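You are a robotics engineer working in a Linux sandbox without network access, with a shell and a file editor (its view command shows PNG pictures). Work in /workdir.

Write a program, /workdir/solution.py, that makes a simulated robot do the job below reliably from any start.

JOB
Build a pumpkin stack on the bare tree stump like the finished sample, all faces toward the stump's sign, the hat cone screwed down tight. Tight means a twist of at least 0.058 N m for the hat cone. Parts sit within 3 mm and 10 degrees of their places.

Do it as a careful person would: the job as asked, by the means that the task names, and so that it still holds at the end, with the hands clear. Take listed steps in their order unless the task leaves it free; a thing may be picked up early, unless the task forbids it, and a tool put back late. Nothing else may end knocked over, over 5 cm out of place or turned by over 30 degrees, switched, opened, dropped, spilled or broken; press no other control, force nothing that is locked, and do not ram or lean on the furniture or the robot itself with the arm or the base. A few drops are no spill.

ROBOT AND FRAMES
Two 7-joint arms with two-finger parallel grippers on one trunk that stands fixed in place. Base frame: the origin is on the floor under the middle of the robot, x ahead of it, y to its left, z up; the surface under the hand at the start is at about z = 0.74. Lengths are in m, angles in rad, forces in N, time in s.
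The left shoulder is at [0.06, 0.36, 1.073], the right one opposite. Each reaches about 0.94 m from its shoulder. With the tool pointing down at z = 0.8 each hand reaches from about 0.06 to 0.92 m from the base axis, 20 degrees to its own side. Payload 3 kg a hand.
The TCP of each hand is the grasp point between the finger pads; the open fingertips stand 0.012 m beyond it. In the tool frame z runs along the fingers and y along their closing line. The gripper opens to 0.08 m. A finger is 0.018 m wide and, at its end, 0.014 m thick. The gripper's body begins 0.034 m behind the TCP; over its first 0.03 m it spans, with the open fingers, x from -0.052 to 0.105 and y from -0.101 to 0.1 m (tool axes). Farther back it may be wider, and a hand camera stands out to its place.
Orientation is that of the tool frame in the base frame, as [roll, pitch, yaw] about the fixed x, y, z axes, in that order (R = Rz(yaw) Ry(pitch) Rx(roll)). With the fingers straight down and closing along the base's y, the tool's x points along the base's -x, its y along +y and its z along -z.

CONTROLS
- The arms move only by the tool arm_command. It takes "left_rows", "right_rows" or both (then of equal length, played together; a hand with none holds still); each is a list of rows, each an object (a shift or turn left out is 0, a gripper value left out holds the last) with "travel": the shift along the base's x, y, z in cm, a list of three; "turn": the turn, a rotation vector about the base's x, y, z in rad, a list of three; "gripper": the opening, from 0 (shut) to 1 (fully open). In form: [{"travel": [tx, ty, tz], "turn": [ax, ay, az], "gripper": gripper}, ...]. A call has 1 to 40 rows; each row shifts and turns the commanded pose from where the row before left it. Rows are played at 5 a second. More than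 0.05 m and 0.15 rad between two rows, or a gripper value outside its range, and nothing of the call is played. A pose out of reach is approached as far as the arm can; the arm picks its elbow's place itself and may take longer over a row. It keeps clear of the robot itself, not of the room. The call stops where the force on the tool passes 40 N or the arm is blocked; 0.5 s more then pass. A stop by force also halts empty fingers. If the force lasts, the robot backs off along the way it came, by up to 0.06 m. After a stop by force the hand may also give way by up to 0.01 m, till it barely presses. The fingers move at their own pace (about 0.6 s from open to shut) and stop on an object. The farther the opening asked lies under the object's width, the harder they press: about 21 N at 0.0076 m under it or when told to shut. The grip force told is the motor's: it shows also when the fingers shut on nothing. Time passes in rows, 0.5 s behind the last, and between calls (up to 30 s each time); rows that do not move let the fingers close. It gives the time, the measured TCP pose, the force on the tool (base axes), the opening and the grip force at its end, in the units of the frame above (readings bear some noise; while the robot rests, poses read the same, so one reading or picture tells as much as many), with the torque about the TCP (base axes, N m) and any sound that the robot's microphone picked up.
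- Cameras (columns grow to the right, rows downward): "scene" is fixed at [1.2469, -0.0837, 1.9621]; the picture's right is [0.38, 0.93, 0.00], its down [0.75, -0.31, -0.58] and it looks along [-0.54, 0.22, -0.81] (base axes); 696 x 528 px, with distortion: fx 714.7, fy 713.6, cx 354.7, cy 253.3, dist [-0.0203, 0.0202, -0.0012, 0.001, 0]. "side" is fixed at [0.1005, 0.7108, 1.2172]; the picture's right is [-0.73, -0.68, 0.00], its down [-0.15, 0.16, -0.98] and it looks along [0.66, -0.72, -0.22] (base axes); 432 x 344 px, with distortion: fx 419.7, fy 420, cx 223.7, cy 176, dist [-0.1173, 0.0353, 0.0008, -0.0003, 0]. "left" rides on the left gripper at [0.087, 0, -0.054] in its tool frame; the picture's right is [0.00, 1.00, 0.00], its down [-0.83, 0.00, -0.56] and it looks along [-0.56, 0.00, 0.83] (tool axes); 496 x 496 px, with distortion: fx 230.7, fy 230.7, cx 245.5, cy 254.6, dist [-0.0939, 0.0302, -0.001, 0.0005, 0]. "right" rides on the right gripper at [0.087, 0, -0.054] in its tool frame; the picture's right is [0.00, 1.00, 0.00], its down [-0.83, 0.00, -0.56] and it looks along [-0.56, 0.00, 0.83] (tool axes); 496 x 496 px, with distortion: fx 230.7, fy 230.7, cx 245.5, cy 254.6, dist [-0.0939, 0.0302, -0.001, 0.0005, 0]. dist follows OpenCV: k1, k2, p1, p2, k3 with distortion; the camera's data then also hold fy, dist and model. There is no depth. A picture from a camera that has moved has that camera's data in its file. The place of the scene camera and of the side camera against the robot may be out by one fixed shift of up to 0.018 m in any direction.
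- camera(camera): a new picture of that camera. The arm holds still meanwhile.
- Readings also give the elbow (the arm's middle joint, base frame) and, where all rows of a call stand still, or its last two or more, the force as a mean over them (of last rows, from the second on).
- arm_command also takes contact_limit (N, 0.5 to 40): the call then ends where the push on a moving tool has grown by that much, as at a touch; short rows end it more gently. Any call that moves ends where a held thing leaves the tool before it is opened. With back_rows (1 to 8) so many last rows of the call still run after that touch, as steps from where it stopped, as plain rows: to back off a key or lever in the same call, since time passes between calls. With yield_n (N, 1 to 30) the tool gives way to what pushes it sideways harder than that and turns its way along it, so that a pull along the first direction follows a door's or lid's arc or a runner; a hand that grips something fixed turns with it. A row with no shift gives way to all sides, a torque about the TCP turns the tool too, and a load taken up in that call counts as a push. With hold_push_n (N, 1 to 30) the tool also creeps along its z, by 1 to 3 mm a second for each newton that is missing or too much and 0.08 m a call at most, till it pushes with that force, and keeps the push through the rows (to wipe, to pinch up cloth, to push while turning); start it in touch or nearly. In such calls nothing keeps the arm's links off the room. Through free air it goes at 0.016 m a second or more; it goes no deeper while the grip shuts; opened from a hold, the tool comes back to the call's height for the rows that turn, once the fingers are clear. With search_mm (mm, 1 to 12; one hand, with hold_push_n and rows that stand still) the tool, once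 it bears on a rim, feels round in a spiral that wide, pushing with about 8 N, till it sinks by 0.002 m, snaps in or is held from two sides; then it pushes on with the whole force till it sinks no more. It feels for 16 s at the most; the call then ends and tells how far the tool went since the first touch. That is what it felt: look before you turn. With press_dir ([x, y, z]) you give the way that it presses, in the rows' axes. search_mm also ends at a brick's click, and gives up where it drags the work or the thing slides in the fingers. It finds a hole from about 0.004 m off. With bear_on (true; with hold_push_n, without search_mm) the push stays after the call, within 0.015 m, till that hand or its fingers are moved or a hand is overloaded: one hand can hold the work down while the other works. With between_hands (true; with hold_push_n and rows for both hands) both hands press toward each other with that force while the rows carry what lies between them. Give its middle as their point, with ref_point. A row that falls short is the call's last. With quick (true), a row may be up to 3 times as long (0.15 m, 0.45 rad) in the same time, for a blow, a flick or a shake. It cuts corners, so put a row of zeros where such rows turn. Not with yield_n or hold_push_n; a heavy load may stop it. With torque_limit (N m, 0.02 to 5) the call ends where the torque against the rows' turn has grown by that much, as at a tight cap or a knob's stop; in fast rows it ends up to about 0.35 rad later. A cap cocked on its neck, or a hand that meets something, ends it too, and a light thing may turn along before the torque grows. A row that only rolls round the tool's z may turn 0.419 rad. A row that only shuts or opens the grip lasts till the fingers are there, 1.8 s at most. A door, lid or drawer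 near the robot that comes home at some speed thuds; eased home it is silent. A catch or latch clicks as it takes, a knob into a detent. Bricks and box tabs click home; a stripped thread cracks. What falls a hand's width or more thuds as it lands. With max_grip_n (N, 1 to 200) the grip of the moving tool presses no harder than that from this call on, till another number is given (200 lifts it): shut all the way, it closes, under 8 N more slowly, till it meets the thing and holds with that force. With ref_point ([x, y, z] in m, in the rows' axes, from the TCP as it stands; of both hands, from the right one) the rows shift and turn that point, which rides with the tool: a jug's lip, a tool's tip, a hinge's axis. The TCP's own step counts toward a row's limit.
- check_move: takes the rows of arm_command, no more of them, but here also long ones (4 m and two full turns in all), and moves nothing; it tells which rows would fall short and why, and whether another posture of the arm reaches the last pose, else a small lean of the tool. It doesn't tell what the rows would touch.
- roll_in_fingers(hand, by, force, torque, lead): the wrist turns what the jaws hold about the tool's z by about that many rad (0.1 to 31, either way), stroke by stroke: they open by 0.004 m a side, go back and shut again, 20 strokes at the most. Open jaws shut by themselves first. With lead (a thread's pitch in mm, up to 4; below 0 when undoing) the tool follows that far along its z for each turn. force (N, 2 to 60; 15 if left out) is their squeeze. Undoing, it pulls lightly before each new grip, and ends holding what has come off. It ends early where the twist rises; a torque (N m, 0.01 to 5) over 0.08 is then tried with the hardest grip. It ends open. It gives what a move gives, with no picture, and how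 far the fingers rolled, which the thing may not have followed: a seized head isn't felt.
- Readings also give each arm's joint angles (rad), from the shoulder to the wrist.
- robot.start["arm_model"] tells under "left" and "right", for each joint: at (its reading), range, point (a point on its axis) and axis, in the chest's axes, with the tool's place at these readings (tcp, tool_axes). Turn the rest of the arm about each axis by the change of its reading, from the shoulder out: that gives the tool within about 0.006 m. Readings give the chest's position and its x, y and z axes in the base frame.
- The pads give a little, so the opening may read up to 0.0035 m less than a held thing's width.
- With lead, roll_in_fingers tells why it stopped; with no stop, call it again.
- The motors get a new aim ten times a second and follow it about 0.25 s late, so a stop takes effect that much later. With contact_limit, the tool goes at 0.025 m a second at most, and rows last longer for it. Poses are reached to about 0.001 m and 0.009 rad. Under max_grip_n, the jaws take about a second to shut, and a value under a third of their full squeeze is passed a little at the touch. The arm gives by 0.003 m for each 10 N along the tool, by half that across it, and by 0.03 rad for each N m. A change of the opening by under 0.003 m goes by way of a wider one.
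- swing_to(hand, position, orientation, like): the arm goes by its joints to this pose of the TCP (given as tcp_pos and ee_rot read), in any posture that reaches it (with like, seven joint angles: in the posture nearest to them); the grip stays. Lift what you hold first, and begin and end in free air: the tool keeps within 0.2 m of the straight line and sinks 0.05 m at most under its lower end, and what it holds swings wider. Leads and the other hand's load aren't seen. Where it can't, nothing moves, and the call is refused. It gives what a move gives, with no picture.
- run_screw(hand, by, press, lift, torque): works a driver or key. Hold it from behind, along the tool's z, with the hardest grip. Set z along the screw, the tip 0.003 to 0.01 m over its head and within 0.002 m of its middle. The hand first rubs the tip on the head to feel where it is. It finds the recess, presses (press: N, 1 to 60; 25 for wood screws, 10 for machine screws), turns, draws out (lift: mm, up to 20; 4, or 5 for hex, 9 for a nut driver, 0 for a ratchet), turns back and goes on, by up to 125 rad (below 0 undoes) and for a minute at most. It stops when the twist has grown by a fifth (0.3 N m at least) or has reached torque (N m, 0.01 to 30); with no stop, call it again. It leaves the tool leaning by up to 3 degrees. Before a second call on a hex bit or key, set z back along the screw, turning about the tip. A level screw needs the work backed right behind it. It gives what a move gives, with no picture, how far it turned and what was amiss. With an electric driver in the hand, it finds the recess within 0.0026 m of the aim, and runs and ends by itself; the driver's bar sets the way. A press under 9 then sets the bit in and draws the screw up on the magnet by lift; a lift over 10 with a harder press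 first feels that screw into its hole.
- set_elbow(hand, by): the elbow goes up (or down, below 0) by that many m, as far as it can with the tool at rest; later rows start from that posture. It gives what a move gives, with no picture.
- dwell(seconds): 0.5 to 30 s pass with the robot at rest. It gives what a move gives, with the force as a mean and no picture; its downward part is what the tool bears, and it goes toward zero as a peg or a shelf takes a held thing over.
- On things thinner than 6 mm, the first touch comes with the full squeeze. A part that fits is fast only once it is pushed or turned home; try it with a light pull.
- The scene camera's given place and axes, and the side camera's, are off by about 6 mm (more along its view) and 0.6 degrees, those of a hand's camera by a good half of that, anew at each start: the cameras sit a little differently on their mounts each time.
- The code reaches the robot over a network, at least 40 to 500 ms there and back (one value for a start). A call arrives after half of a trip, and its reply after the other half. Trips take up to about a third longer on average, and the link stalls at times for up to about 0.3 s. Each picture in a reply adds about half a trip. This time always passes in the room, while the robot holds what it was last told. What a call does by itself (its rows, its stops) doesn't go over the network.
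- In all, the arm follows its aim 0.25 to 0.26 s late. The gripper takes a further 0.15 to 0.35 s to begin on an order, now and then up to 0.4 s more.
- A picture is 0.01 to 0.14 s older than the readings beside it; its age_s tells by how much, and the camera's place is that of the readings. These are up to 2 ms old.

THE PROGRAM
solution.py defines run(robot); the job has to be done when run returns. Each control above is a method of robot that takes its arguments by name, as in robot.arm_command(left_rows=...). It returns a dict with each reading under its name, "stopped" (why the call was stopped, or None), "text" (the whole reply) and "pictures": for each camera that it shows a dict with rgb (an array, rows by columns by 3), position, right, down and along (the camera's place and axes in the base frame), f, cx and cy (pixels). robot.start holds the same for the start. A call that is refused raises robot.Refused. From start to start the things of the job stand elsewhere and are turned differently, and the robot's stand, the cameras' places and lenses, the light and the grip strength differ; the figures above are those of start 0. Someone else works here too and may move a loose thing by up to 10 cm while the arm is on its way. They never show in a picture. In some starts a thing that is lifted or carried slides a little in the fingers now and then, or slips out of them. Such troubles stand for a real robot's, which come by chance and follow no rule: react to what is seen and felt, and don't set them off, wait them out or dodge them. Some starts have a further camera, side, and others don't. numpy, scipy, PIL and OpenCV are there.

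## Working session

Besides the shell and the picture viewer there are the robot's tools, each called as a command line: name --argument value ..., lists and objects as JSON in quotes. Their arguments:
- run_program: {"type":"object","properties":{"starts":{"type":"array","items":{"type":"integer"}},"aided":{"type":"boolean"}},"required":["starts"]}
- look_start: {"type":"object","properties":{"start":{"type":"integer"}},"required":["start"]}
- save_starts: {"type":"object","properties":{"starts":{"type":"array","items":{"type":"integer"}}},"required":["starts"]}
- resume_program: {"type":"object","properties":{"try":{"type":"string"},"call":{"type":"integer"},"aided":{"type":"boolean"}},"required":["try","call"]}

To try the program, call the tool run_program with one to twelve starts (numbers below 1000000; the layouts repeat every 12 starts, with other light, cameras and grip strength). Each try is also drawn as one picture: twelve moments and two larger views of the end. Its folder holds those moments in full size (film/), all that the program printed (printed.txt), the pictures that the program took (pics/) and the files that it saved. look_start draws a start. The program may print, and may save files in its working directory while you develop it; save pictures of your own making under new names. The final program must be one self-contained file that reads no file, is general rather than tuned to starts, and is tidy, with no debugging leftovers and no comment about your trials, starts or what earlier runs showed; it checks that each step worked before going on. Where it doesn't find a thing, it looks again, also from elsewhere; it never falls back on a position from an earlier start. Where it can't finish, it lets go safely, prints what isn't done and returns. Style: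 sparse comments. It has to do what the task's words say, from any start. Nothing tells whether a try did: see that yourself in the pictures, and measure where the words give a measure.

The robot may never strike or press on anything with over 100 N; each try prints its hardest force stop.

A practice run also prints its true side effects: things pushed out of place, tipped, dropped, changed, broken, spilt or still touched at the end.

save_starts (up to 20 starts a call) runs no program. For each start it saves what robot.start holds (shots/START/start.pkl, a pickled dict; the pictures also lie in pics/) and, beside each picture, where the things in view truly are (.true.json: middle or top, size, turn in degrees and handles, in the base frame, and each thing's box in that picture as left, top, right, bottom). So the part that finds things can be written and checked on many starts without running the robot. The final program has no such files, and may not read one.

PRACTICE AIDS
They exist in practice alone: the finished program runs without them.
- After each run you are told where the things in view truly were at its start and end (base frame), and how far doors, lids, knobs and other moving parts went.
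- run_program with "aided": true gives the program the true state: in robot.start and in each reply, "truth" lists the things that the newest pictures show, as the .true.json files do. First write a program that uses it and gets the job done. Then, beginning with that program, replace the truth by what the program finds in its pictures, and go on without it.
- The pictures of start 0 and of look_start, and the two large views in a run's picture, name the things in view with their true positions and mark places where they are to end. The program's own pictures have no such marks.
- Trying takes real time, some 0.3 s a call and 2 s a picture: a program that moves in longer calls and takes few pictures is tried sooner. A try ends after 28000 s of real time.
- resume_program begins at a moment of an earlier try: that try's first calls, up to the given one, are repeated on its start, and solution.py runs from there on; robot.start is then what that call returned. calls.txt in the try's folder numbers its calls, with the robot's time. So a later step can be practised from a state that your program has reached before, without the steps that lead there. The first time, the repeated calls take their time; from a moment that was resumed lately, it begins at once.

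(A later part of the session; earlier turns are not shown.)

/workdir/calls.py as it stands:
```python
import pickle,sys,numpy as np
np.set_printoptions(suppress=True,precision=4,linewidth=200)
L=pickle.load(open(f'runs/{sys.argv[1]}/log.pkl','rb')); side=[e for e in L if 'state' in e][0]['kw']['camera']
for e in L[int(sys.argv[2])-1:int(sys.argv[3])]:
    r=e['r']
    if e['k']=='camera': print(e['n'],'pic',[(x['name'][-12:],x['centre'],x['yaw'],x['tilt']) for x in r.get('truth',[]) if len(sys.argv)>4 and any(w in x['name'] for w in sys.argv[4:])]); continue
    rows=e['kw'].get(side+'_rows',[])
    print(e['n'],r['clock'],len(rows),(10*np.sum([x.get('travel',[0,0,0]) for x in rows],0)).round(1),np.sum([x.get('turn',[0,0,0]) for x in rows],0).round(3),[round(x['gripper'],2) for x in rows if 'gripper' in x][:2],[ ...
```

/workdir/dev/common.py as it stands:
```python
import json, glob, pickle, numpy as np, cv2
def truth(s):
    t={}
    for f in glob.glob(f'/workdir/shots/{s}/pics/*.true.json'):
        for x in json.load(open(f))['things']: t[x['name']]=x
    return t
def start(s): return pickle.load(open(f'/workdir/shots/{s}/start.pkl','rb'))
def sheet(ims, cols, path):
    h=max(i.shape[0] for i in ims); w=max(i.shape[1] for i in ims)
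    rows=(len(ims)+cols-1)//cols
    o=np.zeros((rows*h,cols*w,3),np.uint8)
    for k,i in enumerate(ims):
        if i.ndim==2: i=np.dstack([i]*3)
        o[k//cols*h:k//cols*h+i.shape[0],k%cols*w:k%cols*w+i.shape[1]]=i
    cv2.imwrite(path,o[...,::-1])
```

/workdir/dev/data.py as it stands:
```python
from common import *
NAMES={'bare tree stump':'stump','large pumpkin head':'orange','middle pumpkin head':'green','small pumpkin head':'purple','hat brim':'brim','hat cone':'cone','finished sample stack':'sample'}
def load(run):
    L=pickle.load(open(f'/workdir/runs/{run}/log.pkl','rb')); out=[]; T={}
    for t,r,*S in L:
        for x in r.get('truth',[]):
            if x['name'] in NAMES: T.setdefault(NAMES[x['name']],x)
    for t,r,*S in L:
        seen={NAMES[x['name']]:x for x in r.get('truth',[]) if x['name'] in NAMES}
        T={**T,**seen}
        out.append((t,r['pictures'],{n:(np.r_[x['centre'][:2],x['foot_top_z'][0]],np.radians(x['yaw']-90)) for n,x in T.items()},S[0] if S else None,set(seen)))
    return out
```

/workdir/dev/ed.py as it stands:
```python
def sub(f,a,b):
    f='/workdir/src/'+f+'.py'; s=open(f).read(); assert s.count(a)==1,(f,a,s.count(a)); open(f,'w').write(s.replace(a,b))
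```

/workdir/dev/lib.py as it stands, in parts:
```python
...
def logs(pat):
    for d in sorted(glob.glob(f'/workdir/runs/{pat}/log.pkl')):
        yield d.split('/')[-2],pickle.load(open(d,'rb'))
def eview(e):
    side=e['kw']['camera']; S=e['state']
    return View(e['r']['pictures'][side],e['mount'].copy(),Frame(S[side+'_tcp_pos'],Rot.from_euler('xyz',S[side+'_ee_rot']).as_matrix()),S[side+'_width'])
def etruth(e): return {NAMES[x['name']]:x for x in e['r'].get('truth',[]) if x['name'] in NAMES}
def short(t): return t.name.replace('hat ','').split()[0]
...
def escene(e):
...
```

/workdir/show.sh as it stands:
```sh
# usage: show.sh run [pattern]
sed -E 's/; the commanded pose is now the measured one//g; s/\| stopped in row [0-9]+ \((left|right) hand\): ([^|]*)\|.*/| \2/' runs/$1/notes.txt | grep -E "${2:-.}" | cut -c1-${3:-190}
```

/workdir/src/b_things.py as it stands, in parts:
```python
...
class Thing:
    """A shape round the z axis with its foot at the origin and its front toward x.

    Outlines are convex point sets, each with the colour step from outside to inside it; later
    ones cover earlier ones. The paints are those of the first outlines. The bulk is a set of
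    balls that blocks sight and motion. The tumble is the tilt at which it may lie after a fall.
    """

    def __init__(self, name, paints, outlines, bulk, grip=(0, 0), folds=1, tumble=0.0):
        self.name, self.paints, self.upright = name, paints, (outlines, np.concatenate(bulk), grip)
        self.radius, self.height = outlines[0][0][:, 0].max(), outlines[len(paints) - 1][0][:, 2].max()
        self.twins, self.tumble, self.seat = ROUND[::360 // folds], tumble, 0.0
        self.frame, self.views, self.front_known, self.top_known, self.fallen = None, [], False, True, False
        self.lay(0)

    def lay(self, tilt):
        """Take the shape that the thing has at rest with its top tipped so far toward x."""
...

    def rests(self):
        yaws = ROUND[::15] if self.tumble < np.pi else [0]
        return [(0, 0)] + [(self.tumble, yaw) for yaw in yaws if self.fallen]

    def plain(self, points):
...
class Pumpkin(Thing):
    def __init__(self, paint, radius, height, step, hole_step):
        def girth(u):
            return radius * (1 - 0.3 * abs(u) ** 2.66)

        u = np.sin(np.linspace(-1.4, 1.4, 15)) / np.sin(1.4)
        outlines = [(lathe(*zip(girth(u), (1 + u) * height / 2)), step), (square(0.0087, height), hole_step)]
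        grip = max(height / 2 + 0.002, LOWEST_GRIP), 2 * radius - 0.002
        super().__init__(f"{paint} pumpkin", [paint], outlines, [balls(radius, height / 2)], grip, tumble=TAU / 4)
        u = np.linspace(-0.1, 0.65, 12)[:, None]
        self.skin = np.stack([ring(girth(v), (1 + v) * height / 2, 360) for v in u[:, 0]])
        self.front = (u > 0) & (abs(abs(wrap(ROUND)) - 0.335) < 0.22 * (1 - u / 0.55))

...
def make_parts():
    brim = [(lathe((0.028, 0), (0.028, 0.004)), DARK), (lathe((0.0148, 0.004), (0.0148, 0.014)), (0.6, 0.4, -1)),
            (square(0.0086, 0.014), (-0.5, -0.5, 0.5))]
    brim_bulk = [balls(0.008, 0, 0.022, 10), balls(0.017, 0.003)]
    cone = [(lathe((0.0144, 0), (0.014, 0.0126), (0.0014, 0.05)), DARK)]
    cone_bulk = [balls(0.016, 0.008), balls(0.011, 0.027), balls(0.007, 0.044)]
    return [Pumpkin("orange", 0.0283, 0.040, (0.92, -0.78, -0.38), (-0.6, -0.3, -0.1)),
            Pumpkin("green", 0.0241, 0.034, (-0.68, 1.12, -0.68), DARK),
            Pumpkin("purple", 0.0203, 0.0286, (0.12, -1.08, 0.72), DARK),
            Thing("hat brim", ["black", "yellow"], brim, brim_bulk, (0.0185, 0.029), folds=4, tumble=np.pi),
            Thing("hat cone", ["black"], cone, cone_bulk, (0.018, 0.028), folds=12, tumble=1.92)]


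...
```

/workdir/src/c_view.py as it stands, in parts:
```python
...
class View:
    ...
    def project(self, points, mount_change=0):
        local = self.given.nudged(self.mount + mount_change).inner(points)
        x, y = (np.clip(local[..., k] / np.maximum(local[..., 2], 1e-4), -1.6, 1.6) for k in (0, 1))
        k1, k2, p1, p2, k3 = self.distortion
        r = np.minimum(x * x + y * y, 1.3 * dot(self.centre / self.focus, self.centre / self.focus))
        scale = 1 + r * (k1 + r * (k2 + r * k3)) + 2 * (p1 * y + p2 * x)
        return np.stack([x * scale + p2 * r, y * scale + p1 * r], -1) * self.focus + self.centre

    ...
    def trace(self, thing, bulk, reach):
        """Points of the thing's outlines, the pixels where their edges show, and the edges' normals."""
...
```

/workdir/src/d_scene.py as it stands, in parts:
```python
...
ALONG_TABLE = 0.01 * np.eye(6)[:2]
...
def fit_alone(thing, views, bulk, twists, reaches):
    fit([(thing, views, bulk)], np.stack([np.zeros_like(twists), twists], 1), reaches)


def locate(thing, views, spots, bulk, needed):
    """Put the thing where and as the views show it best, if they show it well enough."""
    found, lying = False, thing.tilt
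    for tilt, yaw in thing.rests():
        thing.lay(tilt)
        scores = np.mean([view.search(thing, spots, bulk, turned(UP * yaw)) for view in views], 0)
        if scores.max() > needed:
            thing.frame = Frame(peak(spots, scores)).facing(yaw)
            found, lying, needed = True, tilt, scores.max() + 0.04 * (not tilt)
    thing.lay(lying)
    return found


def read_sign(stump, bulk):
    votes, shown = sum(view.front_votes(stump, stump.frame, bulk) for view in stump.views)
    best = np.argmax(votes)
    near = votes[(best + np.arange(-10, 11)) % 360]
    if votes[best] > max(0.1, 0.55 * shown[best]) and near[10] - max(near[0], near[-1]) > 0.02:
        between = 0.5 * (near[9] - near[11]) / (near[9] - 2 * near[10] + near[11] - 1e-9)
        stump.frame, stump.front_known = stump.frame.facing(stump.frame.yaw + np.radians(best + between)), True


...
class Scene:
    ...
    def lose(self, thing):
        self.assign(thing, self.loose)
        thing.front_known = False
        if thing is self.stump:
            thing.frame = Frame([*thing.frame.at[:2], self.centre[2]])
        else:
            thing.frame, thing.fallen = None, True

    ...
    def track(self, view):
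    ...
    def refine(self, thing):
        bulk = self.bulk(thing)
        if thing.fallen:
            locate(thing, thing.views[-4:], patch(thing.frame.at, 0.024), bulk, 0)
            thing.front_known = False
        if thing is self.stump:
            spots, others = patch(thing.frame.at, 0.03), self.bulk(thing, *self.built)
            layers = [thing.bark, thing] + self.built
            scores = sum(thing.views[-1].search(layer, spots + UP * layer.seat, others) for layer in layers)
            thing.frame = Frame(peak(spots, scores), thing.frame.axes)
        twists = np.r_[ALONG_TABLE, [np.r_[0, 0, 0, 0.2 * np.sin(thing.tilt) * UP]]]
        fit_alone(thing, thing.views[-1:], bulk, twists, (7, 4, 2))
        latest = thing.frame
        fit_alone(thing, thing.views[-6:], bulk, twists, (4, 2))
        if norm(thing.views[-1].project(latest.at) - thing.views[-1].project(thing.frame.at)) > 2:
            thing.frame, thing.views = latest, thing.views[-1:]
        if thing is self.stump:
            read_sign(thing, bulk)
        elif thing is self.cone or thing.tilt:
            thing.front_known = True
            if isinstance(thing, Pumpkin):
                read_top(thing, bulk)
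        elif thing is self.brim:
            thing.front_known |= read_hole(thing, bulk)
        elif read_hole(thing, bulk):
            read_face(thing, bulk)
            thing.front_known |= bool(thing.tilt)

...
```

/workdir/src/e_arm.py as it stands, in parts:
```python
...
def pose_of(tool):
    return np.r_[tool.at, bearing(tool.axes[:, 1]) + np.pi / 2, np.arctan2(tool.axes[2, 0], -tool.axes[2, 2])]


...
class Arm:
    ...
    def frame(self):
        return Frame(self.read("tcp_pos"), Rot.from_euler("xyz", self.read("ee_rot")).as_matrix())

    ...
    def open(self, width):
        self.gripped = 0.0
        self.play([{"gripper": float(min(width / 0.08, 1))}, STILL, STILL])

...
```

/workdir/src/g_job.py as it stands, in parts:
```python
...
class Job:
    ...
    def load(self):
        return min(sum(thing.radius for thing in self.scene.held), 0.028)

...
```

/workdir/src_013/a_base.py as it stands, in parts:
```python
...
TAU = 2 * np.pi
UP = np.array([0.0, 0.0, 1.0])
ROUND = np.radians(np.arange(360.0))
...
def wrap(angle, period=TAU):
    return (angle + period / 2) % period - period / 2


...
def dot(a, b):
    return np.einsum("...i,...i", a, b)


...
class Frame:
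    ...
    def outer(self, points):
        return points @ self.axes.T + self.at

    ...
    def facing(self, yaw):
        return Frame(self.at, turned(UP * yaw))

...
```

run_program --starts '[2,5,6,3]' --aided true

```text
start 2: the program ran to its end; ended at 316 s after 112 calls; force stops 0; side effects: none; picture: runs/015_start2/film.png
truly, at the start (base frame, m): bare tree stump middle [0.481, -0.368, 0.959], turned -122.0 degrees; large pumpkin head middle [0.592, -0.214, 0.9], turned 106.0 degrees; middle pumpkin head middle [0.464, -0.477, 0.897], turned -179.0 degrees; small pumpkin head middle [0.659, -0.393, 0.894], turned 174.0 degrees; hat brim middle [0.467, -0.215, 0.887], turned 146.0 degrees; hat cone middle [0.552, -0.475, 0.905], turned -179.0 degrees; notebook middle [0.585, 0.1, 0.886], turned 90.0 degrees; finished sample stack middle [0.705, -0.275, 0.979], turned -90.0 degrees
truly, at the end (base frame, m): bare tree stump middle [0.577, -0.396, 0.959], turned -122.0 degrees; large pumpkin head middle [0.652, -0.178, 0.908], turned 19.0 degrees; middle pumpkin head middle [0.464, -0.477, 0.897], turned -179.0 degrees; small pumpkin head middle [0.659, -0.393, 0.894], turned 174.0 degrees; hat brim middle [0.462, -0.212, 0.887], turned -167.0 degrees; hat cone middle [0.552, -0.475, 0.905], turned -179.0 degrees; finished sample stack middle [0.705, -0.275, 0.979], turned -90.0 degrees
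truly, parts that move: top white drawer tower drawer slides from 0 (shut) to 304 (open) mm: 0 at the start, 0 to 0 on the way, 0 at the end; top drawer slides from 0 (shut) to 304 (open) mm: 0 at the start, 0 to 0 on the way, 0 at the end; second white drawer tower drawer slides from 0 (shut) to 304 (open) mm: 0 at the start, 0 to 0 on the way, 0 at the end
the hand met something on its way down
the orange pumpkin lies otherwise than it seemed
t 316 calls 112 cpu 19

start 5: the program ran to its end; ended at 338 s after 122 calls; force stops 0; side effects: none; picture: runs/015_start5/film.png
truly, at the start (base frame, m): bare tree stump middle [0.541, -0.318, 0.959], turned -81.0 degrees; large pumpkin head middle [0.577, -0.169, 0.9], turned -65.0 degrees; middle pumpkin head middle [0.45, -0.433, 0.897], turned -32.0 degrees; small pumpkin head middle [0.451, -0.171, 0.894], turned 180.0 degrees; hat brim middle [0.57, -0.428, 0.887], turned -72.0 degrees; hat cone middle [0.443, -0.231, 0.905], turned -36.0 degrees; notebook middle [0.585, 0.15, 0.886], turned 90.0 degrees
truly, at the end (base frame, m): bare tree stump middle [0.541, -0.318, 0.959], turned -81.0 degrees; large pumpkin head middle [0.577, -0.169, 0.9], turned -65.0 degrees; middle pumpkin head middle [0.45, -0.433, 0.897], turned -32.0 degrees; small pumpkin head middle [0.518, -0.148, 0.901], turned 107.0 degrees; hat brim middle [0.585, -0.443, 0.887], turned -72.0 degrees; hat cone middle [0.684, -0.36, 0.905], turned 6.0 degrees; finished sample stack middle [0.705, -0.225, 0.979], turned -90.0 degrees
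truly, parts that move: top white drawer tower drawer slides from 0 (shut) to 304 (open) mm: 0 at the start, 0 to 0 on the way, 0 at the end; second white drawer tower drawer slides from 0 (shut) to 304 (open) mm: 0 at the start, 0 to 0 on the way, 0 at the end; top drawer slides from 0 (shut) to 304 (open) mm: 0 at the start, 0 to 0 on the way, 0 at the end
there is no room to roll the hat brim upright
the purple pumpkin is not where it was
t 338 calls 122 cpu 31

start 6: the program ran to its end; ended at 323 s after 104 calls; force stops 0; side effects: none; picture: runs/015_start6/film.png
truly, at the start (base frame, m): bare tree stump middle [0.629, 0.159, 0.959], turned -99.0 degrees; large pumpkin head middle [0.836, 0.228, 0.9], turned -173.0 degrees; middle pumpkin head middle [0.668, 0.369, 0.897], turned -135.0 degrees; small pumpkin head middle [0.704, 0.268, 0.894], turned 20.0 degrees; hat brim middle [0.782, 0.112, 0.887], turned 104.0 degrees; hat cone middle [0.922, 0.301, 0.905], turned 116.0 degrees; notebook middle [0.449, 0.59, 0.886], turned 135.0 degrees; finished sample stack middle [0.799, 0.41, 0.979], turned -45.0 degrees
truly, at the end (base frame, m): bare tree stump middle [0.629, 0.159, 0.959], turned -99.0 degrees; large pumpkin head middle [0.928, 0.237, 0.9], turned -174.0 degrees; middle pumpkin head middle [0.668, 0.369, 0.897], turned -135.0 degrees; small pumpkin head middle [0.704, 0.268, 0.894], turned 20.0 degrees; hat brim middle [0.793, 0.11, 0.887], turned -27.0 degrees; hat cone middle [0.623, 0.303, 0.905], turned -142.0 degrees; finished sample stack middle [0.799, 0.41, 0.979], turned -45.0 degrees
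truly, parts that move: top white drawer tower drawer slides from 0 (shut) to 304 (open) mm: 0 at the start, 0 to 0 on the way, 0 at the end; second white drawer tower drawer slides from 0 (shut) to 304 (open) mm: 0 at the start, 0 to 0 on the way, 0 at the end; top drawer slides from 0 (shut) to 304 (open) mm: 0 at the start, 0 to 0 on the way, 0 at the end
there is no room to roll the hat cone upright
the orange pumpkin is not where it was
t 323 calls 104 cpu 12

start 3: the program ran to its end; ended at 504 s after 182 calls; force stops 0; side effects: none; picture: runs/015_start3/film.png
truly, at the start (base frame, m): bare tree stump middle [0.565, -0.363, 0.959], turned -82.0 degrees; large pumpkin head middle [0.572, -0.22, 0.9], turned -88.0 degrees; middle pumpkin head middle [0.652, -0.257, 0.897], turned 139.0 degrees; small pumpkin head middle [0.466, -0.392, 0.894], turned -125.0 degrees; hat brim middle [0.556, -0.477, 0.887], turned -175.0 degrees; hat cone middle [0.7, -0.415, 0.905], turned -19.0 degrees; notebook middle [0.635, 0.1, 0.886], turned 90.0 degrees; finished sample stack middle [0.755, -0.275, 0.979], turned -90.0 degrees
truly, at the end (base frame, m): bare tree stump middle [0.565, -0.363, 0.959], turned -82.0 degrees; large pumpkin head middle [0.574, -0.247, 0.9], turned -100.0 degrees; middle pumpkin head middle [0.652, -0.257, 0.897], turned 139.0 degrees; small pumpkin head middle [0.466, -0.392, 0.894], turned -125.0 degrees; hat brim middle [0.509, -0.486, 0.887], turned -113.0 degrees; hat cone middle [0.689, -0.387, 0.905], turned 25.0 degrees; finished sample stack middle [0.755, -0.275, 0.979], turned -90.0 degrees
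truly, parts that move: top white drawer tower drawer slides from 0 (shut) to 304 (open) mm: 0 at the start, 0 to 0 on the way, 0 at the end; second white drawer tower drawer slides from 0 (shut) to 304 (open) mm: 0 at the start, 0 to 0 on the way, 0 at the end; top drawer slides from 0 (shut) to 304 (open) mm: 0 at the start, 0 to 0 on the way, 0 at the end
there is no room to roll the hat brim upright
t 504 calls 182 cpu 49
```

```bash
cd /workdir; for s in 2 5 6 3; do echo == $s; bash show.sh 015_start$s ' R |SETB|pick |set_down|s\]      (cone|brim|orange|green|purple) err' 130 | sed -E 's/(studied.*tilt [0-9]+).*/\1/'; done
```

```text
== 2
[8 18s]      cone err [ 0.2 -0.8 -0.8] yaw -1.0 tilt 0/0 True  v3
[8 18s] pick hat cone [ 0.5522 -0.4758  0.8972  6.2832 -0.4   ]
[12 35s] SETBACK the hand met something on its way down
[15 43s]      brim err [-0.6  0.4 -0.8] yaw 0.3 tilt 0/0 True  v5
[15 43s] pick hat brim [ 0.4664 -0.2146  0.8993  6.8941 -0.4   ]
[21 62s]      brim err [-1.  -0.3 -0.8] yaw -0.8 tilt 0/0 True  v7
[34 97s]    R brim before release tilt 133 tcp z 0.0174 in hand [8.7 0.1 9. ] w 0.0292 8.0 [0.2 0.9 1.9]
[38 109s]      brim err [-0.5 -0.5  0.1] yaw 28.0 tilt 180/180 True True v1
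[42 120s]      brim err [-0.5 -0.4  0.1] yaw 28.0 tilt 180/180 True True v3
[43 120s]    R brim studied 180 True True tilt 180
[43 120s] pick hat brim [ 0.4835 -0.2534  0.8976  2.3562 -0.4   ]
[49 135s]      brim err [-0.3 -0.4  0.1] yaw 28.0 tilt 180/180 True True v5
[55 143s]    R brim picked tilt 180 tcp z 0.0175 in hand [4.9 0.7 9.4] w 0.0546 42.0 [ 0.5 -0.2 -0.2]
[64 173s]    R brim before release tilt 35 tcp z 0.0164 in hand [10.4  0.9  3.3] w 0.0545 6.9 [0.1 0.4 0.3]
[68 184s]      brim err [-0.2 -0.1  0.2] yaw -13.0 tilt 0/0 False  v1
[72 196s]      brim err [ 0.6 -0.4  0.2] yaw -0.2 tilt 0/0 True  v3
[73 196s]    R brim studied 0 True True tilt 0
[73 196s]      orange err [ 1.  -0.1  0.2] yaw 0.6 tilt 0/0 False  v13
[77 209s]      orange err [ 0.4 -0.6  0.2] yaw 0.4 tilt 0/0 True  v15
[77 209s] pick orange pumpkin [ 0.5924 -0.2146  0.9022  2.1817 -0.4   ]
[82 227s]      orange err [ 0.6 -0.8  0.2] yaw -0.2 tilt 0/0 True  v17
[94 260s]    R orange before release tilt 71 tcp z 0.0288 in hand [1.4 0.3 1.3] w 0.0542 41.9 [ 1.1 -0.6  1.5]
[98 273s]      orange err [ 4.5  3.1 -7.5] yaw 71.0 tilt 0/66 False  v1
[102 287s]      orange err [ 0.3 -0.7 -7.5] yaw -32.9 tilt 90/66 True False v3
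[103 287s]    R orange studied 90 True False tilt 66
[103 287s] pick orange pumpkin [ 0.6523 -0.1787  0.9088  4.5379  0.    ]
[107 303s]      orange err [ 0.5 -0.9 -7.5] yaw 28.2 tilt 90/66 True True v5
[107 303s] SETBACK the orange pumpkin lies otherwise than it seemed
== 5
[8 17s]      cone err [-0.5  0.5  0.1] yaw 6.0 tilt 0/0 True  v3
[8 17s] pick hat cone [ 0.4425 -0.2305  0.8981  4.3633 -0.4   ]
[14 36s]      cone err [-0.7  0.   0.1] yaw 6.0 tilt 0/0 True  v5
[26 66s]    R cone before release tilt 72 tcp z 0.0188 in hand [-2.1 -0.  -7.3] w 0.0271 29.3 [ 0.6 -0.2  0.6]
[30 76s]      cone err [-1.1 19.1 15.3] yaw 10.2 tilt 110/109 True True v1
[35 93s]      cone err [-1.2 18.6 15.3] yaw 10.0 tilt 110/109 True True v3
[36 93s]    R cone studied 110 True True tilt 109
[36 93s] pick hat cone [ 0.6748 -0.3464  0.8978  4.7124 -0.4   ]
[41 107s]      cone err [-1.1 18.6 15.3] yaw 10.0 tilt 110/109 True True v5
[47 115s]    R cone picked tilt 109 tcp z 0.0183 in hand [19.5 -0.2 -0.2] w 0.0277 30.3 [ 0.1 -0.1  0.3]
[56 147s]    R cone before release tilt 38 tcp z 0.0148 in hand [20.1 -0.6 -0.1] w 0.0282 7.9 [-0.1  3.4  5. ]
[60 158s]      cone err [-1.3  0.2  1. ] yaw -6.0 tilt 0/0 True  v1
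[64 173s]      cone err [-0.6 -0.5  1. ] yaw -6.0 tilt 0/0 True  v3
[65 173s]    R cone studied 0 True True tilt 0
[65 173s]      brim err [-0.4 -0.4  1. ] yaw -0.5 tilt 0/0 True  v9
[65 173s] pick hat brim [ 0.5696 -0.4284  0.9011  4.9742 -0.4   ]
[70 187s]      brim err [-0.3 -0.4  1. ] yaw -0.7 tilt 0/0 True  v11
[75 195s] SETBACK there is no room to roll the hat brim upright
[75 195s] set_down hat brim [ 0.5844 -0.4433  0.8808]
[81 213s]    R brim before release tilt 0 tcp z 0.0206 in hand [ 5.8 -0.1 12.3] w 0.0289 29.9 [ 0.3 -0.3  0.9]
[86 224s]      purple err [0.  0.5 1.1] yaw 1.1 tilt 0/0 True  v16
[86 224s] pick purple pumpkin [ 0.451  -0.1705  0.8983  6.8068 -0.4   ]
[92 245s]      purple err [-0.1  0.1  1.1] yaw 0.5 tilt 0/0 True  v18
[103 275s]    R purple before release tilt 71 tcp z 0.0214 in hand [2.6 0.2 3.6] w 0.0388 30.0 [-0.4  0.6 -0.5]
[107 288s]      purple err [-0.4 -0.3 -5.6] yaw 120.1 tilt 90/66 True False v1
[111 300s]      purple err [-0.8 -0.4 -5.6] yaw 180.0 tilt 90/66 True False v3
[112 300s]    R purple studied 90 True False tilt 66
[112 300s] pick purple pumpkin [ 0.5172 -0.1484  0.9014  6.545   0.    ]
[117 322s] SETBACK the purple pumpkin is not where it was
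== 6
[8 21s]      cone err [-1.4  1.7  0.3] yaw 4.0 tilt 0/0 True  v3
[8 21s] pick hat cone [0.9206 0.3027 0.8983 0.4363 0.52  ]
[14 43s]      cone err [-0.5  1.1  0.3] yaw 4.0 tilt 0/0 True  v5
[19 54s] SETBACK there is no room to roll the hat cone upright
[19 54s] set_down hat cone [0.6213 0.3021 0.8801]
[26 80s]    R cone before release tilt 0 tcp z 0.0178 in hand [ 3.4 -0.  -6.4] w 0.0275 44.0 [ 0.1 -0.6  1.4]
[31 93s]      brim err [-1.2  1.3  0.1] yaw 1.4 tilt 0/0 True  v4
[31 93s] pick hat brim [ 0.7808  0.1133  0.9002  4.3633 -0.4   ]
[37 112s]      brim err [-0.8  1.2  0.1] yaw 1.3 tilt 0/0 True  v6
[51 157s]    R brim before release tilt 136 tcp z 0.0148 in hand [10.9  0.3  9.2] w 0.0292 8.8 [0.8 1.  3.1]
[55 170s]      brim err [-1.4  1.2  0.1] yaw -6.0 tilt 180/180 True True v1
[60 187s]      brim err [-0.8  0.4  0.1] yaw -6.0 tilt 180/180 True True v3
[61 187s]    R brim studied 180 True True tilt 180
[61 187s] pick hat brim [ 0.7922  0.1154  0.8976  1.7453 -0.4   ]
[67 210s]      brim err [-0.5  0.5  0.1] yaw -6.0 tilt 180/180 True True v5
[73 221s]    R brim picked tilt 180 tcp z 0.0178 in hand [ 4.7 -0.4  9.7] w 0.0545 44.3 [-0.4 -0.1  0. ]
[81 251s]    R brim before release tilt 27 tcp z 0.0148 in hand [8.4 0.6 3.2] w 0.0551 8.8 [1.5 2.7 4.4]
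[85 265s]      brim err [-1.1  1.2  0.5] yaw -1.2 tilt 0/0 True  v1
[89 277s]      brim err [-0.8  1.   0.5] yaw -0.9 tilt 0/0 True  v3
[90 277s]    R brim studied 0 True True tilt 0
[90 277s]      orange err [-0.7 -0.1  0.5] yaw -90.8 tilt 0/0 False  v15
[94 293s]      orange err [-0.6  0.3  0.5] yaw -0.3 tilt 0/0 True  v17
[94 293s] pick orange pumpkin [ 0.8354  0.2283  0.9025  1.309  -0.4   ]
[99 308s] SETBACK the orange pumpkin is not where it was
== 3
[8 19s]      cone err [ 0.3 -2.1  0.5] yaw -11.0 tilt 0/0 True  v3
[8 19s] pick hat cone [ 0.7003 -0.4171  0.8985  4.4506 -0.4   ]
[14 37s]      cone err [-1.4 -1.4  0.5] yaw -11.0 tilt 0/0 True  v5
[26 68s]    R cone before release tilt 72 tcp z 0.0207 in hand [-3.5  0.2 -4.4] w 0.0281 34.1 [-0.1  0.1 -0.3]
[30 77s]      cone err [-3.1 17.9 16.3] yaw 3.7 tilt 110/109 True True v1
[34 94s]      cone err [-2.2 17.4 16.3] yaw 3.4 tilt 110/109 True True v3
[35 94s]    R cone studied 110 True True tilt 109
[35 94s] pick hat cone [ 0.6818 -0.3766  0.8988  4.8869 -0.4   ]
[40 107s]      cone err [-2.1 17.5 16.3] yaw 3.4 tilt 110/109 True True v5
[46 115s]    R cone picked tilt 109 tcp z 0.0189 in hand [19.2  0.5  1.4] w 0.0276 33.7 [ 0.4 -0.5 -0.2]
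[55 142s]    R cone before release tilt 37 tcp z 0.0149 in hand [19.5 -0.3  1. ] w 0.0281 9.5 [-1.   2.7  6.1]
[59 152s]      cone err [-0.3  0.1  1.4] yaw 5.0 tilt 0/0 True  v1
[63 167s]      cone err [-0.2 -0.5  1.4] yaw 5.0 tilt 0/0 True  v3
[64 167s]    R cone studied 0 True True tilt 0
[64 167s]      brim err [ 0.3 -0.8  1.4] yaw -2.9 tilt 0/0 True  v5
[64 167s] pick hat brim [ 0.5563 -0.4778  0.9015  4.0143 -0.4   ]
[69 180s]      brim err [ 0.3 -1.   1.4] yaw -1.6 tilt 0/0 True  v7
[83 224s]    R brim before release tilt 140 tcp z 0.0148 in hand [9.9 0.4 9.4] w 0.0292 9.1 [0.6 1.  2.6]
[87 235s]      brim err [0.1 0.3 1. ] yaw 23.0 tilt 180/180 True True v1
[92 250s]      brim err [ 0.2 -0.3  1. ] yaw 23.0 tilt 180/180 True True v3
[93 250s]    R brim studied 180 True True tilt 180
[93 250s] pick hat brim [ 0.7042 -0.4713  0.8985  3.8397 -0.4   ]
[99 270s]      brim err [-0.2 -0.3  1. ] yaw 23.0 tilt 180/180 True True v5
[105 280s]    R brim picked tilt 180 tcp z 0.0190 in hand [ 4.4 -0.1 11.2] w 0.0545 33.8 [-0.6 -0.5  0.2]
[105 280s] SETBACK there is no room to roll the hat brim upright
[105 280s] set_down hat brim [ 0.5087 -0.4861  0.8809]
[111 301s]    R brim before release tilt 179 tcp z 0.0188 in hand [ 4.8 -0.1 10.8] w 0.0545 34.3 [ 0.1 -0.7  0.2]
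[116 311s]      orange err [0.4 0.3 0.9] yaw -179.8 tilt 0/0 False  v18
[120 325s]      orange err [-0.   0.2  0.9] yaw -179.6 tilt 0/0 False  v20
[124 339s]      orange err [-0.1  0.5  0.9] yaw -179.6 tilt 0/0 False  v21
[128 354s]      orange err [-0.1  0.4  0.9] yaw 0.2 tilt 0/0 True  v23
[128 354s] pick orange pumpkin [ 0.5719 -0.2196  0.9029  2.1817 -0.4   ]
[133 368s]      orange err [-0.7  0.3  0.9] yaw 0.4 tilt 0/0 True  v25
[145 401s]    R orange before release tilt 72 tcp z 0.0299 in hand [0.  0.3 2.9] w 0.0537 34.0 [-0.3 -0.2  0.7]
[149 412s]      orange err [-0.2  0.9 -7.1] yaw 153.1 tilt 90/66 True False v1
[153 423s]      orange err [ 0.3  0.2 -7.1] yaw 160.5 tilt 90/66 True True v3
[154 423s]    R orange studied 90 True True tilt 66
[154 423s] pick orange pumpkin [ 0.5373 -0.2758  0.9092  2.1817 -0.4   ]
[158 436s]      orange err [ 0.2  0.5 -7.1] yaw 171.3 tilt 90/66 True False v5
[164 446s]    R orange picked tilt 66 tcp z 0.0292 in hand [0.9 0.3 0.9] w 0.0559 34.4 [0.1 0.  0.1]
[171 470s]    R orange before release tilt 24 tcp z 0.0269 in hand [1.1 0.2 1.1] w 0.0559 33.9 [ 0.2  0.1 -0.1]
[175 481s]      orange err [0.6 0.8 0.8] yaw -170.0 tilt 0/0 False  v1
[179 494s]      orange err [-0.2  0.4  0.8] yaw -0.9 tilt 0/0 True  v3
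[180 494s]    R orange studied 0 True False tilt 0
```

```bash
cd /workdir; python calls.py 015_start2 9 14; python - <<'E'
import pickle
L=pickle.load(open('/workdir/runs/015_start2/log.pkl','rb'))
for n in (11,12): print(L[n-1]['r']['text'][:300],L[n-1]['r']['right_joint angles'])
E
cd dev; cat v7.py; python v7.py 015s2:98:orange 015s2:102:orange 015s2:107:orange 015s5:107:purple 015s5:111:purple 015s5:117:purple 015s3:149:orange 015s3:153:orange 015s3:158:orange 013s38:30:orange
```

```text
9 23.3 3 [0 0 0] [0 0 0] [0.65] [] [0.4964, -0.3378, 1.1974] [-3.14, -0.246, -1.789] 0.0517 [0.0, -0.5, 1.0] -0.01 
10 28.5 23 [  55.8 -138.   -68.3] [0.44  0.355 1.788] [] [] [0.5517, -0.4764, 1.1284] [3.138, 0.394, -0.002] 0.0517 [-1.1, -0.2, 0.1] 0.02 
11 pic []
12 34.6 39 [   0.3    0.4 -181.4] [0.002 0.004 0.   ] [] ['contac'] [0.5518, -0.4754, 1.0111] [-3.134, 0.398, 0.002] 0.0517 [-0.4, -0.5, 0.7] -0.03 stopped in row 27 (right 
13 36.2 3 [0 0 0] [0 0 0] [0.85] [] [0.552, -0.4754, 1.0115] [-3.138, 0.405, 0.0] 0.068 [1.1, -0.6, 0.6] 0.02 
14 43.2 32 [ -6.8 149.2 197.8] [-0.441 -0.037 -2.971] [] [] [0.5438, -0.3282, 1.2075] [3.138, -0.25, -2.974] 0.068 [-0.7, -0.6, -0.5] -0.01 
from lib import *
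import sys
ims=[]
for a in sys.argv[1:]:
  run,n,k=a.split(':')
  for name,L in logs(run.replace('s','_start')):
        e=L[int(n)-1]; v=eview(e); T=etruth(e); x=T.get(k)
        im=e['r']['pictures'][e['kw']['camera']]['rgb']
        c=np.array(x['centre']); h=int(np.clip(230*0.06/norm(v.eye.at-c),20,120)); p=v.project(c).astype(int); x0,y0=np.clip(p-h,0,496-2*h)
        im=cv2.resize(im[y0:y0+2*h,x0:x0+2*h],(330,330),interpolation=cv2.INTER_CUBIC)
        cv2.putText(im,a,(5,20),0,0.6,(255,0,0),2); ims.append(im)
sheet(ims,min(4,len(ims)),'/workdir/dev/o.png')Traceback (most recent call last):
  File "<stdin>", line 3, in <module>
KeyError: 'right_joint angles'
```

View /workdir/dev/o.png

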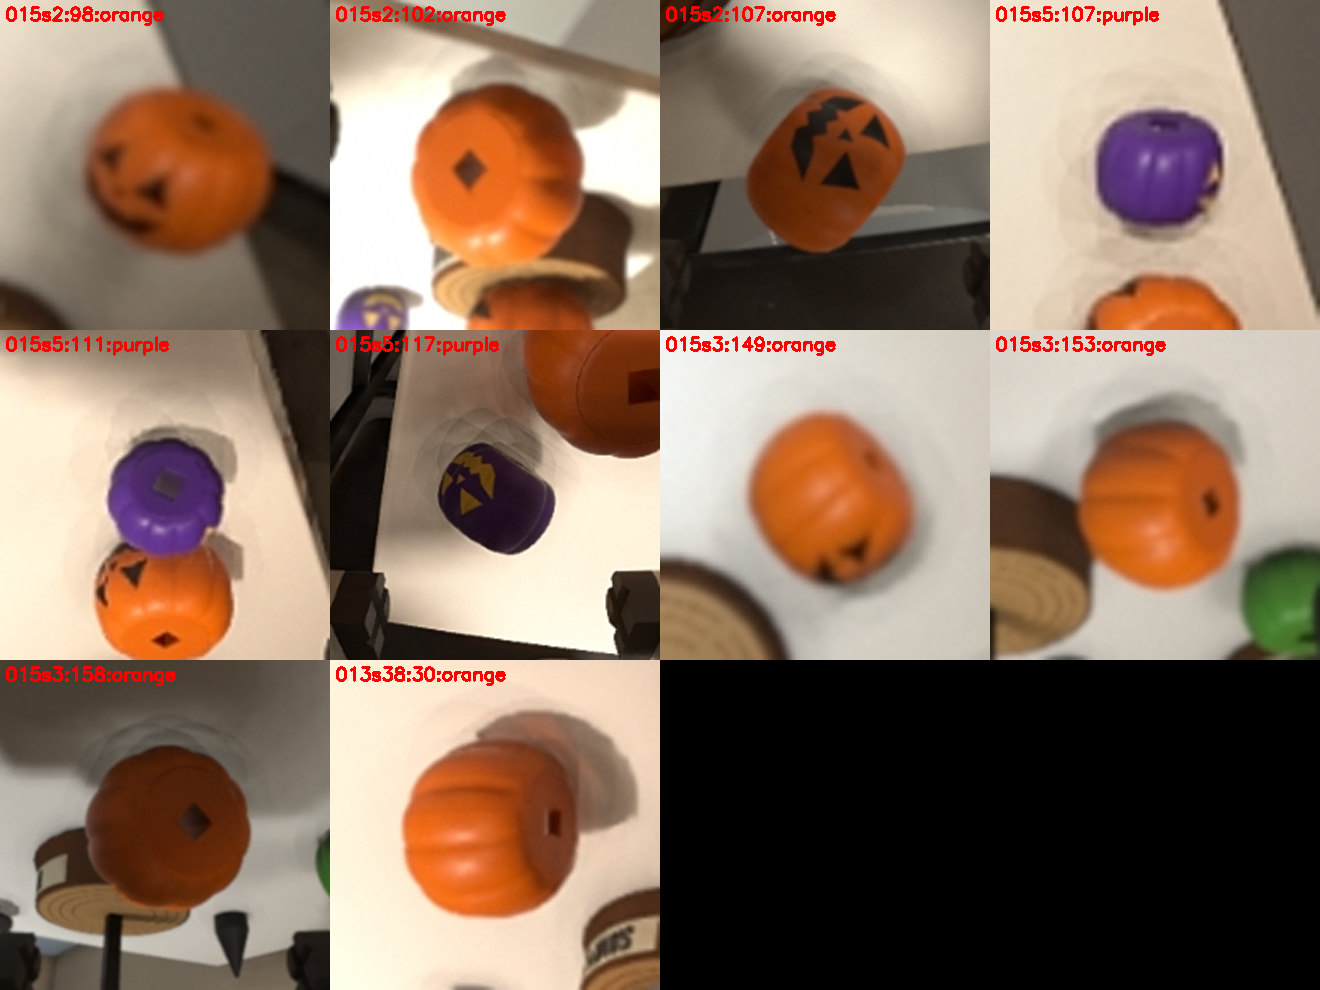

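```bash
cd /workdir/dev; cat > e1.py <<'E'
from ed import *
sub('b_things','''The tumble is the tilt at which it may lie after a fall.''','''The tumbles are the tilts at which it may lie after a fall.''')
sub('b_things','folds=1, tumble=0.0):','folds=1, tumbles=()):')
sub('b_things','self.twins, self.tumble, self.seat = ROUND[::360 // folds], tumble, 0.0','self.twins, self.tumbles, self.seat = ROUND[::360 // folds], tumbles, 0.0')
sub('b_things','''        yaws = ROUND[::15] if self.tumble < np.pi else [0]
        return [(0, 0)] + [(self.tumble, yaw) for yaw in yaws if self.fallen]
''','''        lying = [(tilt, yaw) for tilt in self.tumbles for yaw in ROUND[::step if tilt < np.pi else 360]]
        return [(0, 0)] + lying * self.fallen
''')
sub('b_things','def rests(self):','def rests(self, step):')
sub('b_things','grip, tumble=TAU / 4)','grip, tumbles=(1.15, TAU / 4))')
sub('b_things','tumble=np.pi)','tumbles=[np.pi])')
sub('b_things','tumble=1.92)','tumbles=[1.91])')
sub('d_scene','in thing.rests():','in thing.rests(60 if isinstance(thing, Pumpkin) else 15):')
sub('d_scene','''def read_sign(''','''def fit_on_table(thing, views, bulk, reaches):
    fit_alone(thing, views, bulk, np.r_[ALONG_TABLE, [np.r_[0, 0, 0, 0.3 * np.sin(thing.tilt) * UP]]], reaches)


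def read_rest(pumpkin, views, bulk):
    """Lay a fallen pumpkin in the way that brings its outline closest to the edges in the views."""
    trials, at = [], pumpkin.frame.at
    for tilt, yaw in pumpkin.rests(45):
        pumpkin.lay(tilt)
        pumpkin.frame = Frame(at).facing(yaw)
        fit_on_table(pumpkin, views, bulk, (7, 4, 3, 2))
        traces = [(view, *view.trace(pumpkin, bulk, 4)) for view in views]
        misses = [dot(view.project(pumpkin.frame.outer(points)) - pixels, normals) for view, points, pixels, normals in traces]
        trials.append((np.exp(-np.concatenate(misses + [[1]]) ** 2).mean() + 0.03 * (not tilt), tilt, pumpkin.frame))
    globals()['TR']=trials
    _, tilt, pumpkin.frame = max(trials, key=lambda trial: trial[0])
    pumpkin.lay(tilt)


def read_sign(''')
sub('d_scene','''            thing.front_known = False
        if thing is self.stump:
            spots''','''            thing.front_known = False
            if isinstance(thing, Pumpkin):
                read_rest(thing, thing.views[-4:], bulk)
        if thing is self.stump:
            spots''')
sub('d_scene','''        twists = np.r_[ALONG_TABLE, [np.r_[0, 0, 0, 0.2 * np.sin(thing.tilt) * UP]]]
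        fit_alone(thing, thing.views[-1:], bulk, twists, (7, 4, 2))
        latest = thing.frame
        fit_alone(thing, thing.views[-6:], bulk, twists, (4, 2))
''','''        fit_on_table(thing, thing.views[-1:], bulk, (7, 4, 2))
        latest = thing.frame
        fit_on_table(thing, thing.views[-6:], bulk, (4, 2))
''')
E
python e1.py; cat > t17.py <<'E'
from lib import *
import time,sys
cases=[('015_start2',0,95,108),('015_start5',2,104,118),('015_start3',0,146,159),('015_start3',0,172,181),('013_start38',0,24,40),('008_start10',0,27,45),('013_start45',0,28,45),('012_start25',0,20,35),('012_start32',0,20,35)]
if len(sys.argv)>1: cases=eval(sys.argv[1])
for run,k,a,b in cases:
  for name,L in logs(run):
    es=[e for e in L if 'frames' in e and a<=e['n']<=b and not e['held']]
    if not es or es[0].get('sides') is None: continue
    sc,v,P=escene(es[0]); part=sc.parts[k]; sc.lose(part)
    pe=[e for e in L if 'frames' in e and e['n']<a][-1]; top=np.degrees(wrap(pose_of(eview(pe).tool)[3]+np.pi))
    print(name,'top (if rolled)',top.round())
    for e in es:
        x=etruth(e).get(short(part)); t0=time.time()
        sc.track(eview(e))
        if not part.views or not x: print('  ',e['n'],'none'); continue
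        sc.refine(part)
        best={}
        for s,t,f in TR: best[round(np.degrees(t))]=max(best.get(round(np.degrees(t)),0),round(float(s),2))
        print('  ',e['n'],'v',len(part.views),'tilt',round(np.degrees(part.tilt)),x['tilt'],'yaw',np.degrees(part.frame.yaw).round(),'err',((part.frame.at-x['centre'])[:2]*1e3).round(1),part.front_known,part.top_known,best,f'{time.time()-t0:.1f}s')
E
python t17.py
```

```text
015_start2 top (if rolled) 160.0Traceback (most recent call last):
  File "/workdir/dev/t17.py", line 18, in <module>
    for s,t,f in TR: best[round(np.degrees(t))]=max(best.get(round(np.degrees(t)),0),round(float(s),2))
                 ^^
NameError: name 'TR' is not defined
```

```bash
cd /workdir/dev; sed -i 's/in TR:/in lib.TR:/; s/^import time,sys/import time,sys,lib/' t17.py; python t17.py
```

```text
015_start2 top (if rolled) 160.0
   98 v 1 tilt 66 66 yaw 128.0 err [0.1 0.6] True False {0: 0.75, 66: 0.81, 90: 0.68} 0.4s
   100 v 2 tilt 66 66 yaw 138.0 err [0.1 0. ] True False {0: 0.55, 66: 0.75, 90: 0.71} 0.5s
   102 v 3 tilt 66 66 yaw -33.0 err [ 0.1 -0.7] True False {0: 0.43, 66: 0.73, 90: 0.69} 0.7s
   103 v 4 tilt 66 66 yaw -29.0 err [ 0.1 -0.8] True False {0: 0.36, 66: 0.75, 90: 0.71} 0.8s
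   105 v 5 tilt 66 66 yaw 138.0 err [ 0.2 -0.7] True True {0: 0.38, 66: 0.75, 90: 0.74} 0.8s
   107 v 6 tilt 66 66 yaw 136.0 err [ 0.2 -0.5] True True {0: 0.22, 66: 0.73, 90: 0.66} 0.9s
015_start5 top (if rolled) 160.0
   107 v 1 tilt 66 66 yaw 152.0 err [-0.3 -0.5] True False {0: 0.71, 66: 0.83, 90: 0.59} 0.3s
   109 v 2 tilt 66 66 yaw 152.0 err [-0.9 -0.5] True True {0: 0.67, 66: 0.83, 90: 0.7} 0.3s
   111 v 3 tilt 66 66 yaw 158.0 err [-0.7 -0.3] True True {0: 0.56, 66: 0.84, 90: 0.76} 0.6s
   112 v 4 tilt 66 66 yaw 156.0 err [-0.7 -0.3] True True {0: 0.58, 66: 0.85, 90: 0.79} 0.7s
   114 v 5 tilt 66 66 yaw 161.0 err [-0.6 -0.3] True True {0: 0.56, 66: 0.84, 90: 0.8} 0.5s
   117 none
015_start3 top (if rolled) 100.0
   149 v 1 tilt 66 66 yaw -90.0 err [0.3 0.5] True False {0: 0.59, 66: 0.67, 90: 0.55} 0.4s
   151 v 2 tilt 66 66 yaw -91.0 err [0.1 0.3] True False {0: 0.62, 66: 0.76, 90: 0.62} 0.3s
   153 v 3 tilt 66 66 yaw -89.0 err [0.2 0.2] True True {0: 0.57, 66: 0.79, 90: 0.65} 0.5s
   154 v 4 tilt 66 66 yaw -89.0 err [0.2 0.2] True True {0: 0.57, 66: 0.82, 90: 0.66} 0.7s
   156 v 5 tilt 66 66 yaw -89.0 err [0.1 0.3] True True {0: 0.55, 66: 0.86, 90: 0.7} 0.6s
   158 v 6 tilt 66 66 yaw -89.0 err [0.  0.4] True True {0: 0.32, 66: 0.77, 90: 0.65} 0.7s
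015_start3 top (if rolled) 120.0
   175 v 1 tilt 0 0 yaw 0.0 err [0.7 0.7] False True {0: 0.81, 66: 0.6, 90: 0.4} 0.4s
   177 v 2 tilt 0 0 yaw -11.0 err [0.1 0.4] False True {0: 0.79, 66: 0.57, 90: 0.44} 0.4s
   179 v 3 tilt 0 0 yaw 169.0 err [-0.2  0.4] True True {0: 0.75, 66: 0.48, 90: 0.38} 0.7s
   180 v 4 tilt 0 0 yaw 169.0 err [-0.3  0.4] True True {0: 0.75, 66: 0.46, 90: 0.36} 0.8s
013_start38 top (if rolled) -165.0
   26 v 1 tilt 90 90 yaw -117.0 err [-0.8 -0.1] True False {0: 0.65, 66: 0.64, 90: 0.8} 0.4s
   28 v 2 tilt 90 90 yaw 47.0 err [-0.4  0.4] True False {0: 0.4, 66: 0.63, 90: 0.78} 0.3s
   30 v 3 tilt 90 90 yaw 46.0 err [-0.6  0.9] True False {0: 0.4, 66: 0.56, 90: 0.75} 0.5s
   33 v 4 tilt 90 90 yaw 46.0 err [-0.5  0.7] True False {0: 0.39, 66: 0.58, 90: 0.76} 0.6s
   36 v 5 tilt 90 90 yaw 47.0 err [-0.6  0.5] True False {0: 0.4, 66: 0.58, 90: 0.75} 0.6s
   39 v 6 tilt 90 90 yaw 47.0 err [-0.6  0.5] True False {0: 0.56, 66: 0.61, 90: 0.76} 0.6s
013_start45 top (if rolled) -10.0
   30 v 1 tilt 0 0 yaw 0.0 err [-0.2 -0.3] False True {0: 0.77, 66: 0.59, 90: 0.36} 0.4s
   32 v 2 tilt 0 0 yaw -38.0 err [-0.8  0.2] False True {0: 0.72, 66: 0.55, 90: 0.43} 0.3s
   34 v 3 tilt 0 0 yaw 141.0 err [-0.7  0.3] True True {0: 0.71, 66: 0.45, 90: 0.37} 0.6s
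   37 v 4 tilt 0 0 yaw 142.0 err [-0.6  0.3] True True {0: 0.69, 66: 0.45, 90: 0.33} 0.7s
   40 v 5 tilt 0 0 yaw 142.0 err [-0.7  0.5] True True {0: 0.67, 66: 0.39, 90: 0.37} 0.8s
012_start25 top (if rolled) -25.0
   22 v 1 tilt 0 0 yaw 0.0 err [ 0.3 -0.3] False True {0: 0.9, 66: 0.68, 90: 0.45} 0.4s
   24 v 2 tilt 0 0 yaw -21.0 err [ 0.1 -0.3] False True {0: 0.9, 66: 0.44, 90: 0.4} 0.4s
   26 v 3 tilt 0 0 yaw 159.0 err [ 0.  -0.3] True True {0: 0.84, 66: 0.4, 90: 0.37} 0.6s
   29 v 4 tilt 0 0 yaw 159.0 err [ 0.1 -0.2] True True {0: 0.84, 66: 0.38, 90: 0.32} 0.7s
   32 v 5 tilt 0 0 yaw 159.0 err [ 0.2 -0.1] True True {0: 0.76, 66: 0.32, 90: 0.29} 0.7s
012_start32 top (if rolled) -5.0
   22 v 1 tilt 0 0 yaw 0.0 err [-0.9 -0.6] False True {0: 0.87, 66: 0.7, 90: 0.55} 0.3s
   24 v 2 tilt 0 0 yaw -37.0 err [-0.9 -0.8] False True {0: 0.91, 66: 0.45, 90: 0.42} 0.3s
   26 v 3 tilt 0 0 yaw -38.0 err [-0.8 -0.7] False True {0: 0.9, 66: 0.44, 90: 0.37} 0.5s
   28 v 4 tilt 0 0 yaw -37.0 err [-0.8 -0.7] False True {0: 0.91, 66: 0.34, 90: 0.32} 0.6s
   30 v 5 tilt 0 0 yaw -127.0 err [-0.8 -0.7] True True {0: 0.9, 66: 0.39, 90: 0.39} 0.7s
   33 v 6 tilt 0 0 yaw -127.0 err [-0.7 -0.8] True True {0: 0.86, 66: 0.42, 90: 0.26} 0.6s
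```

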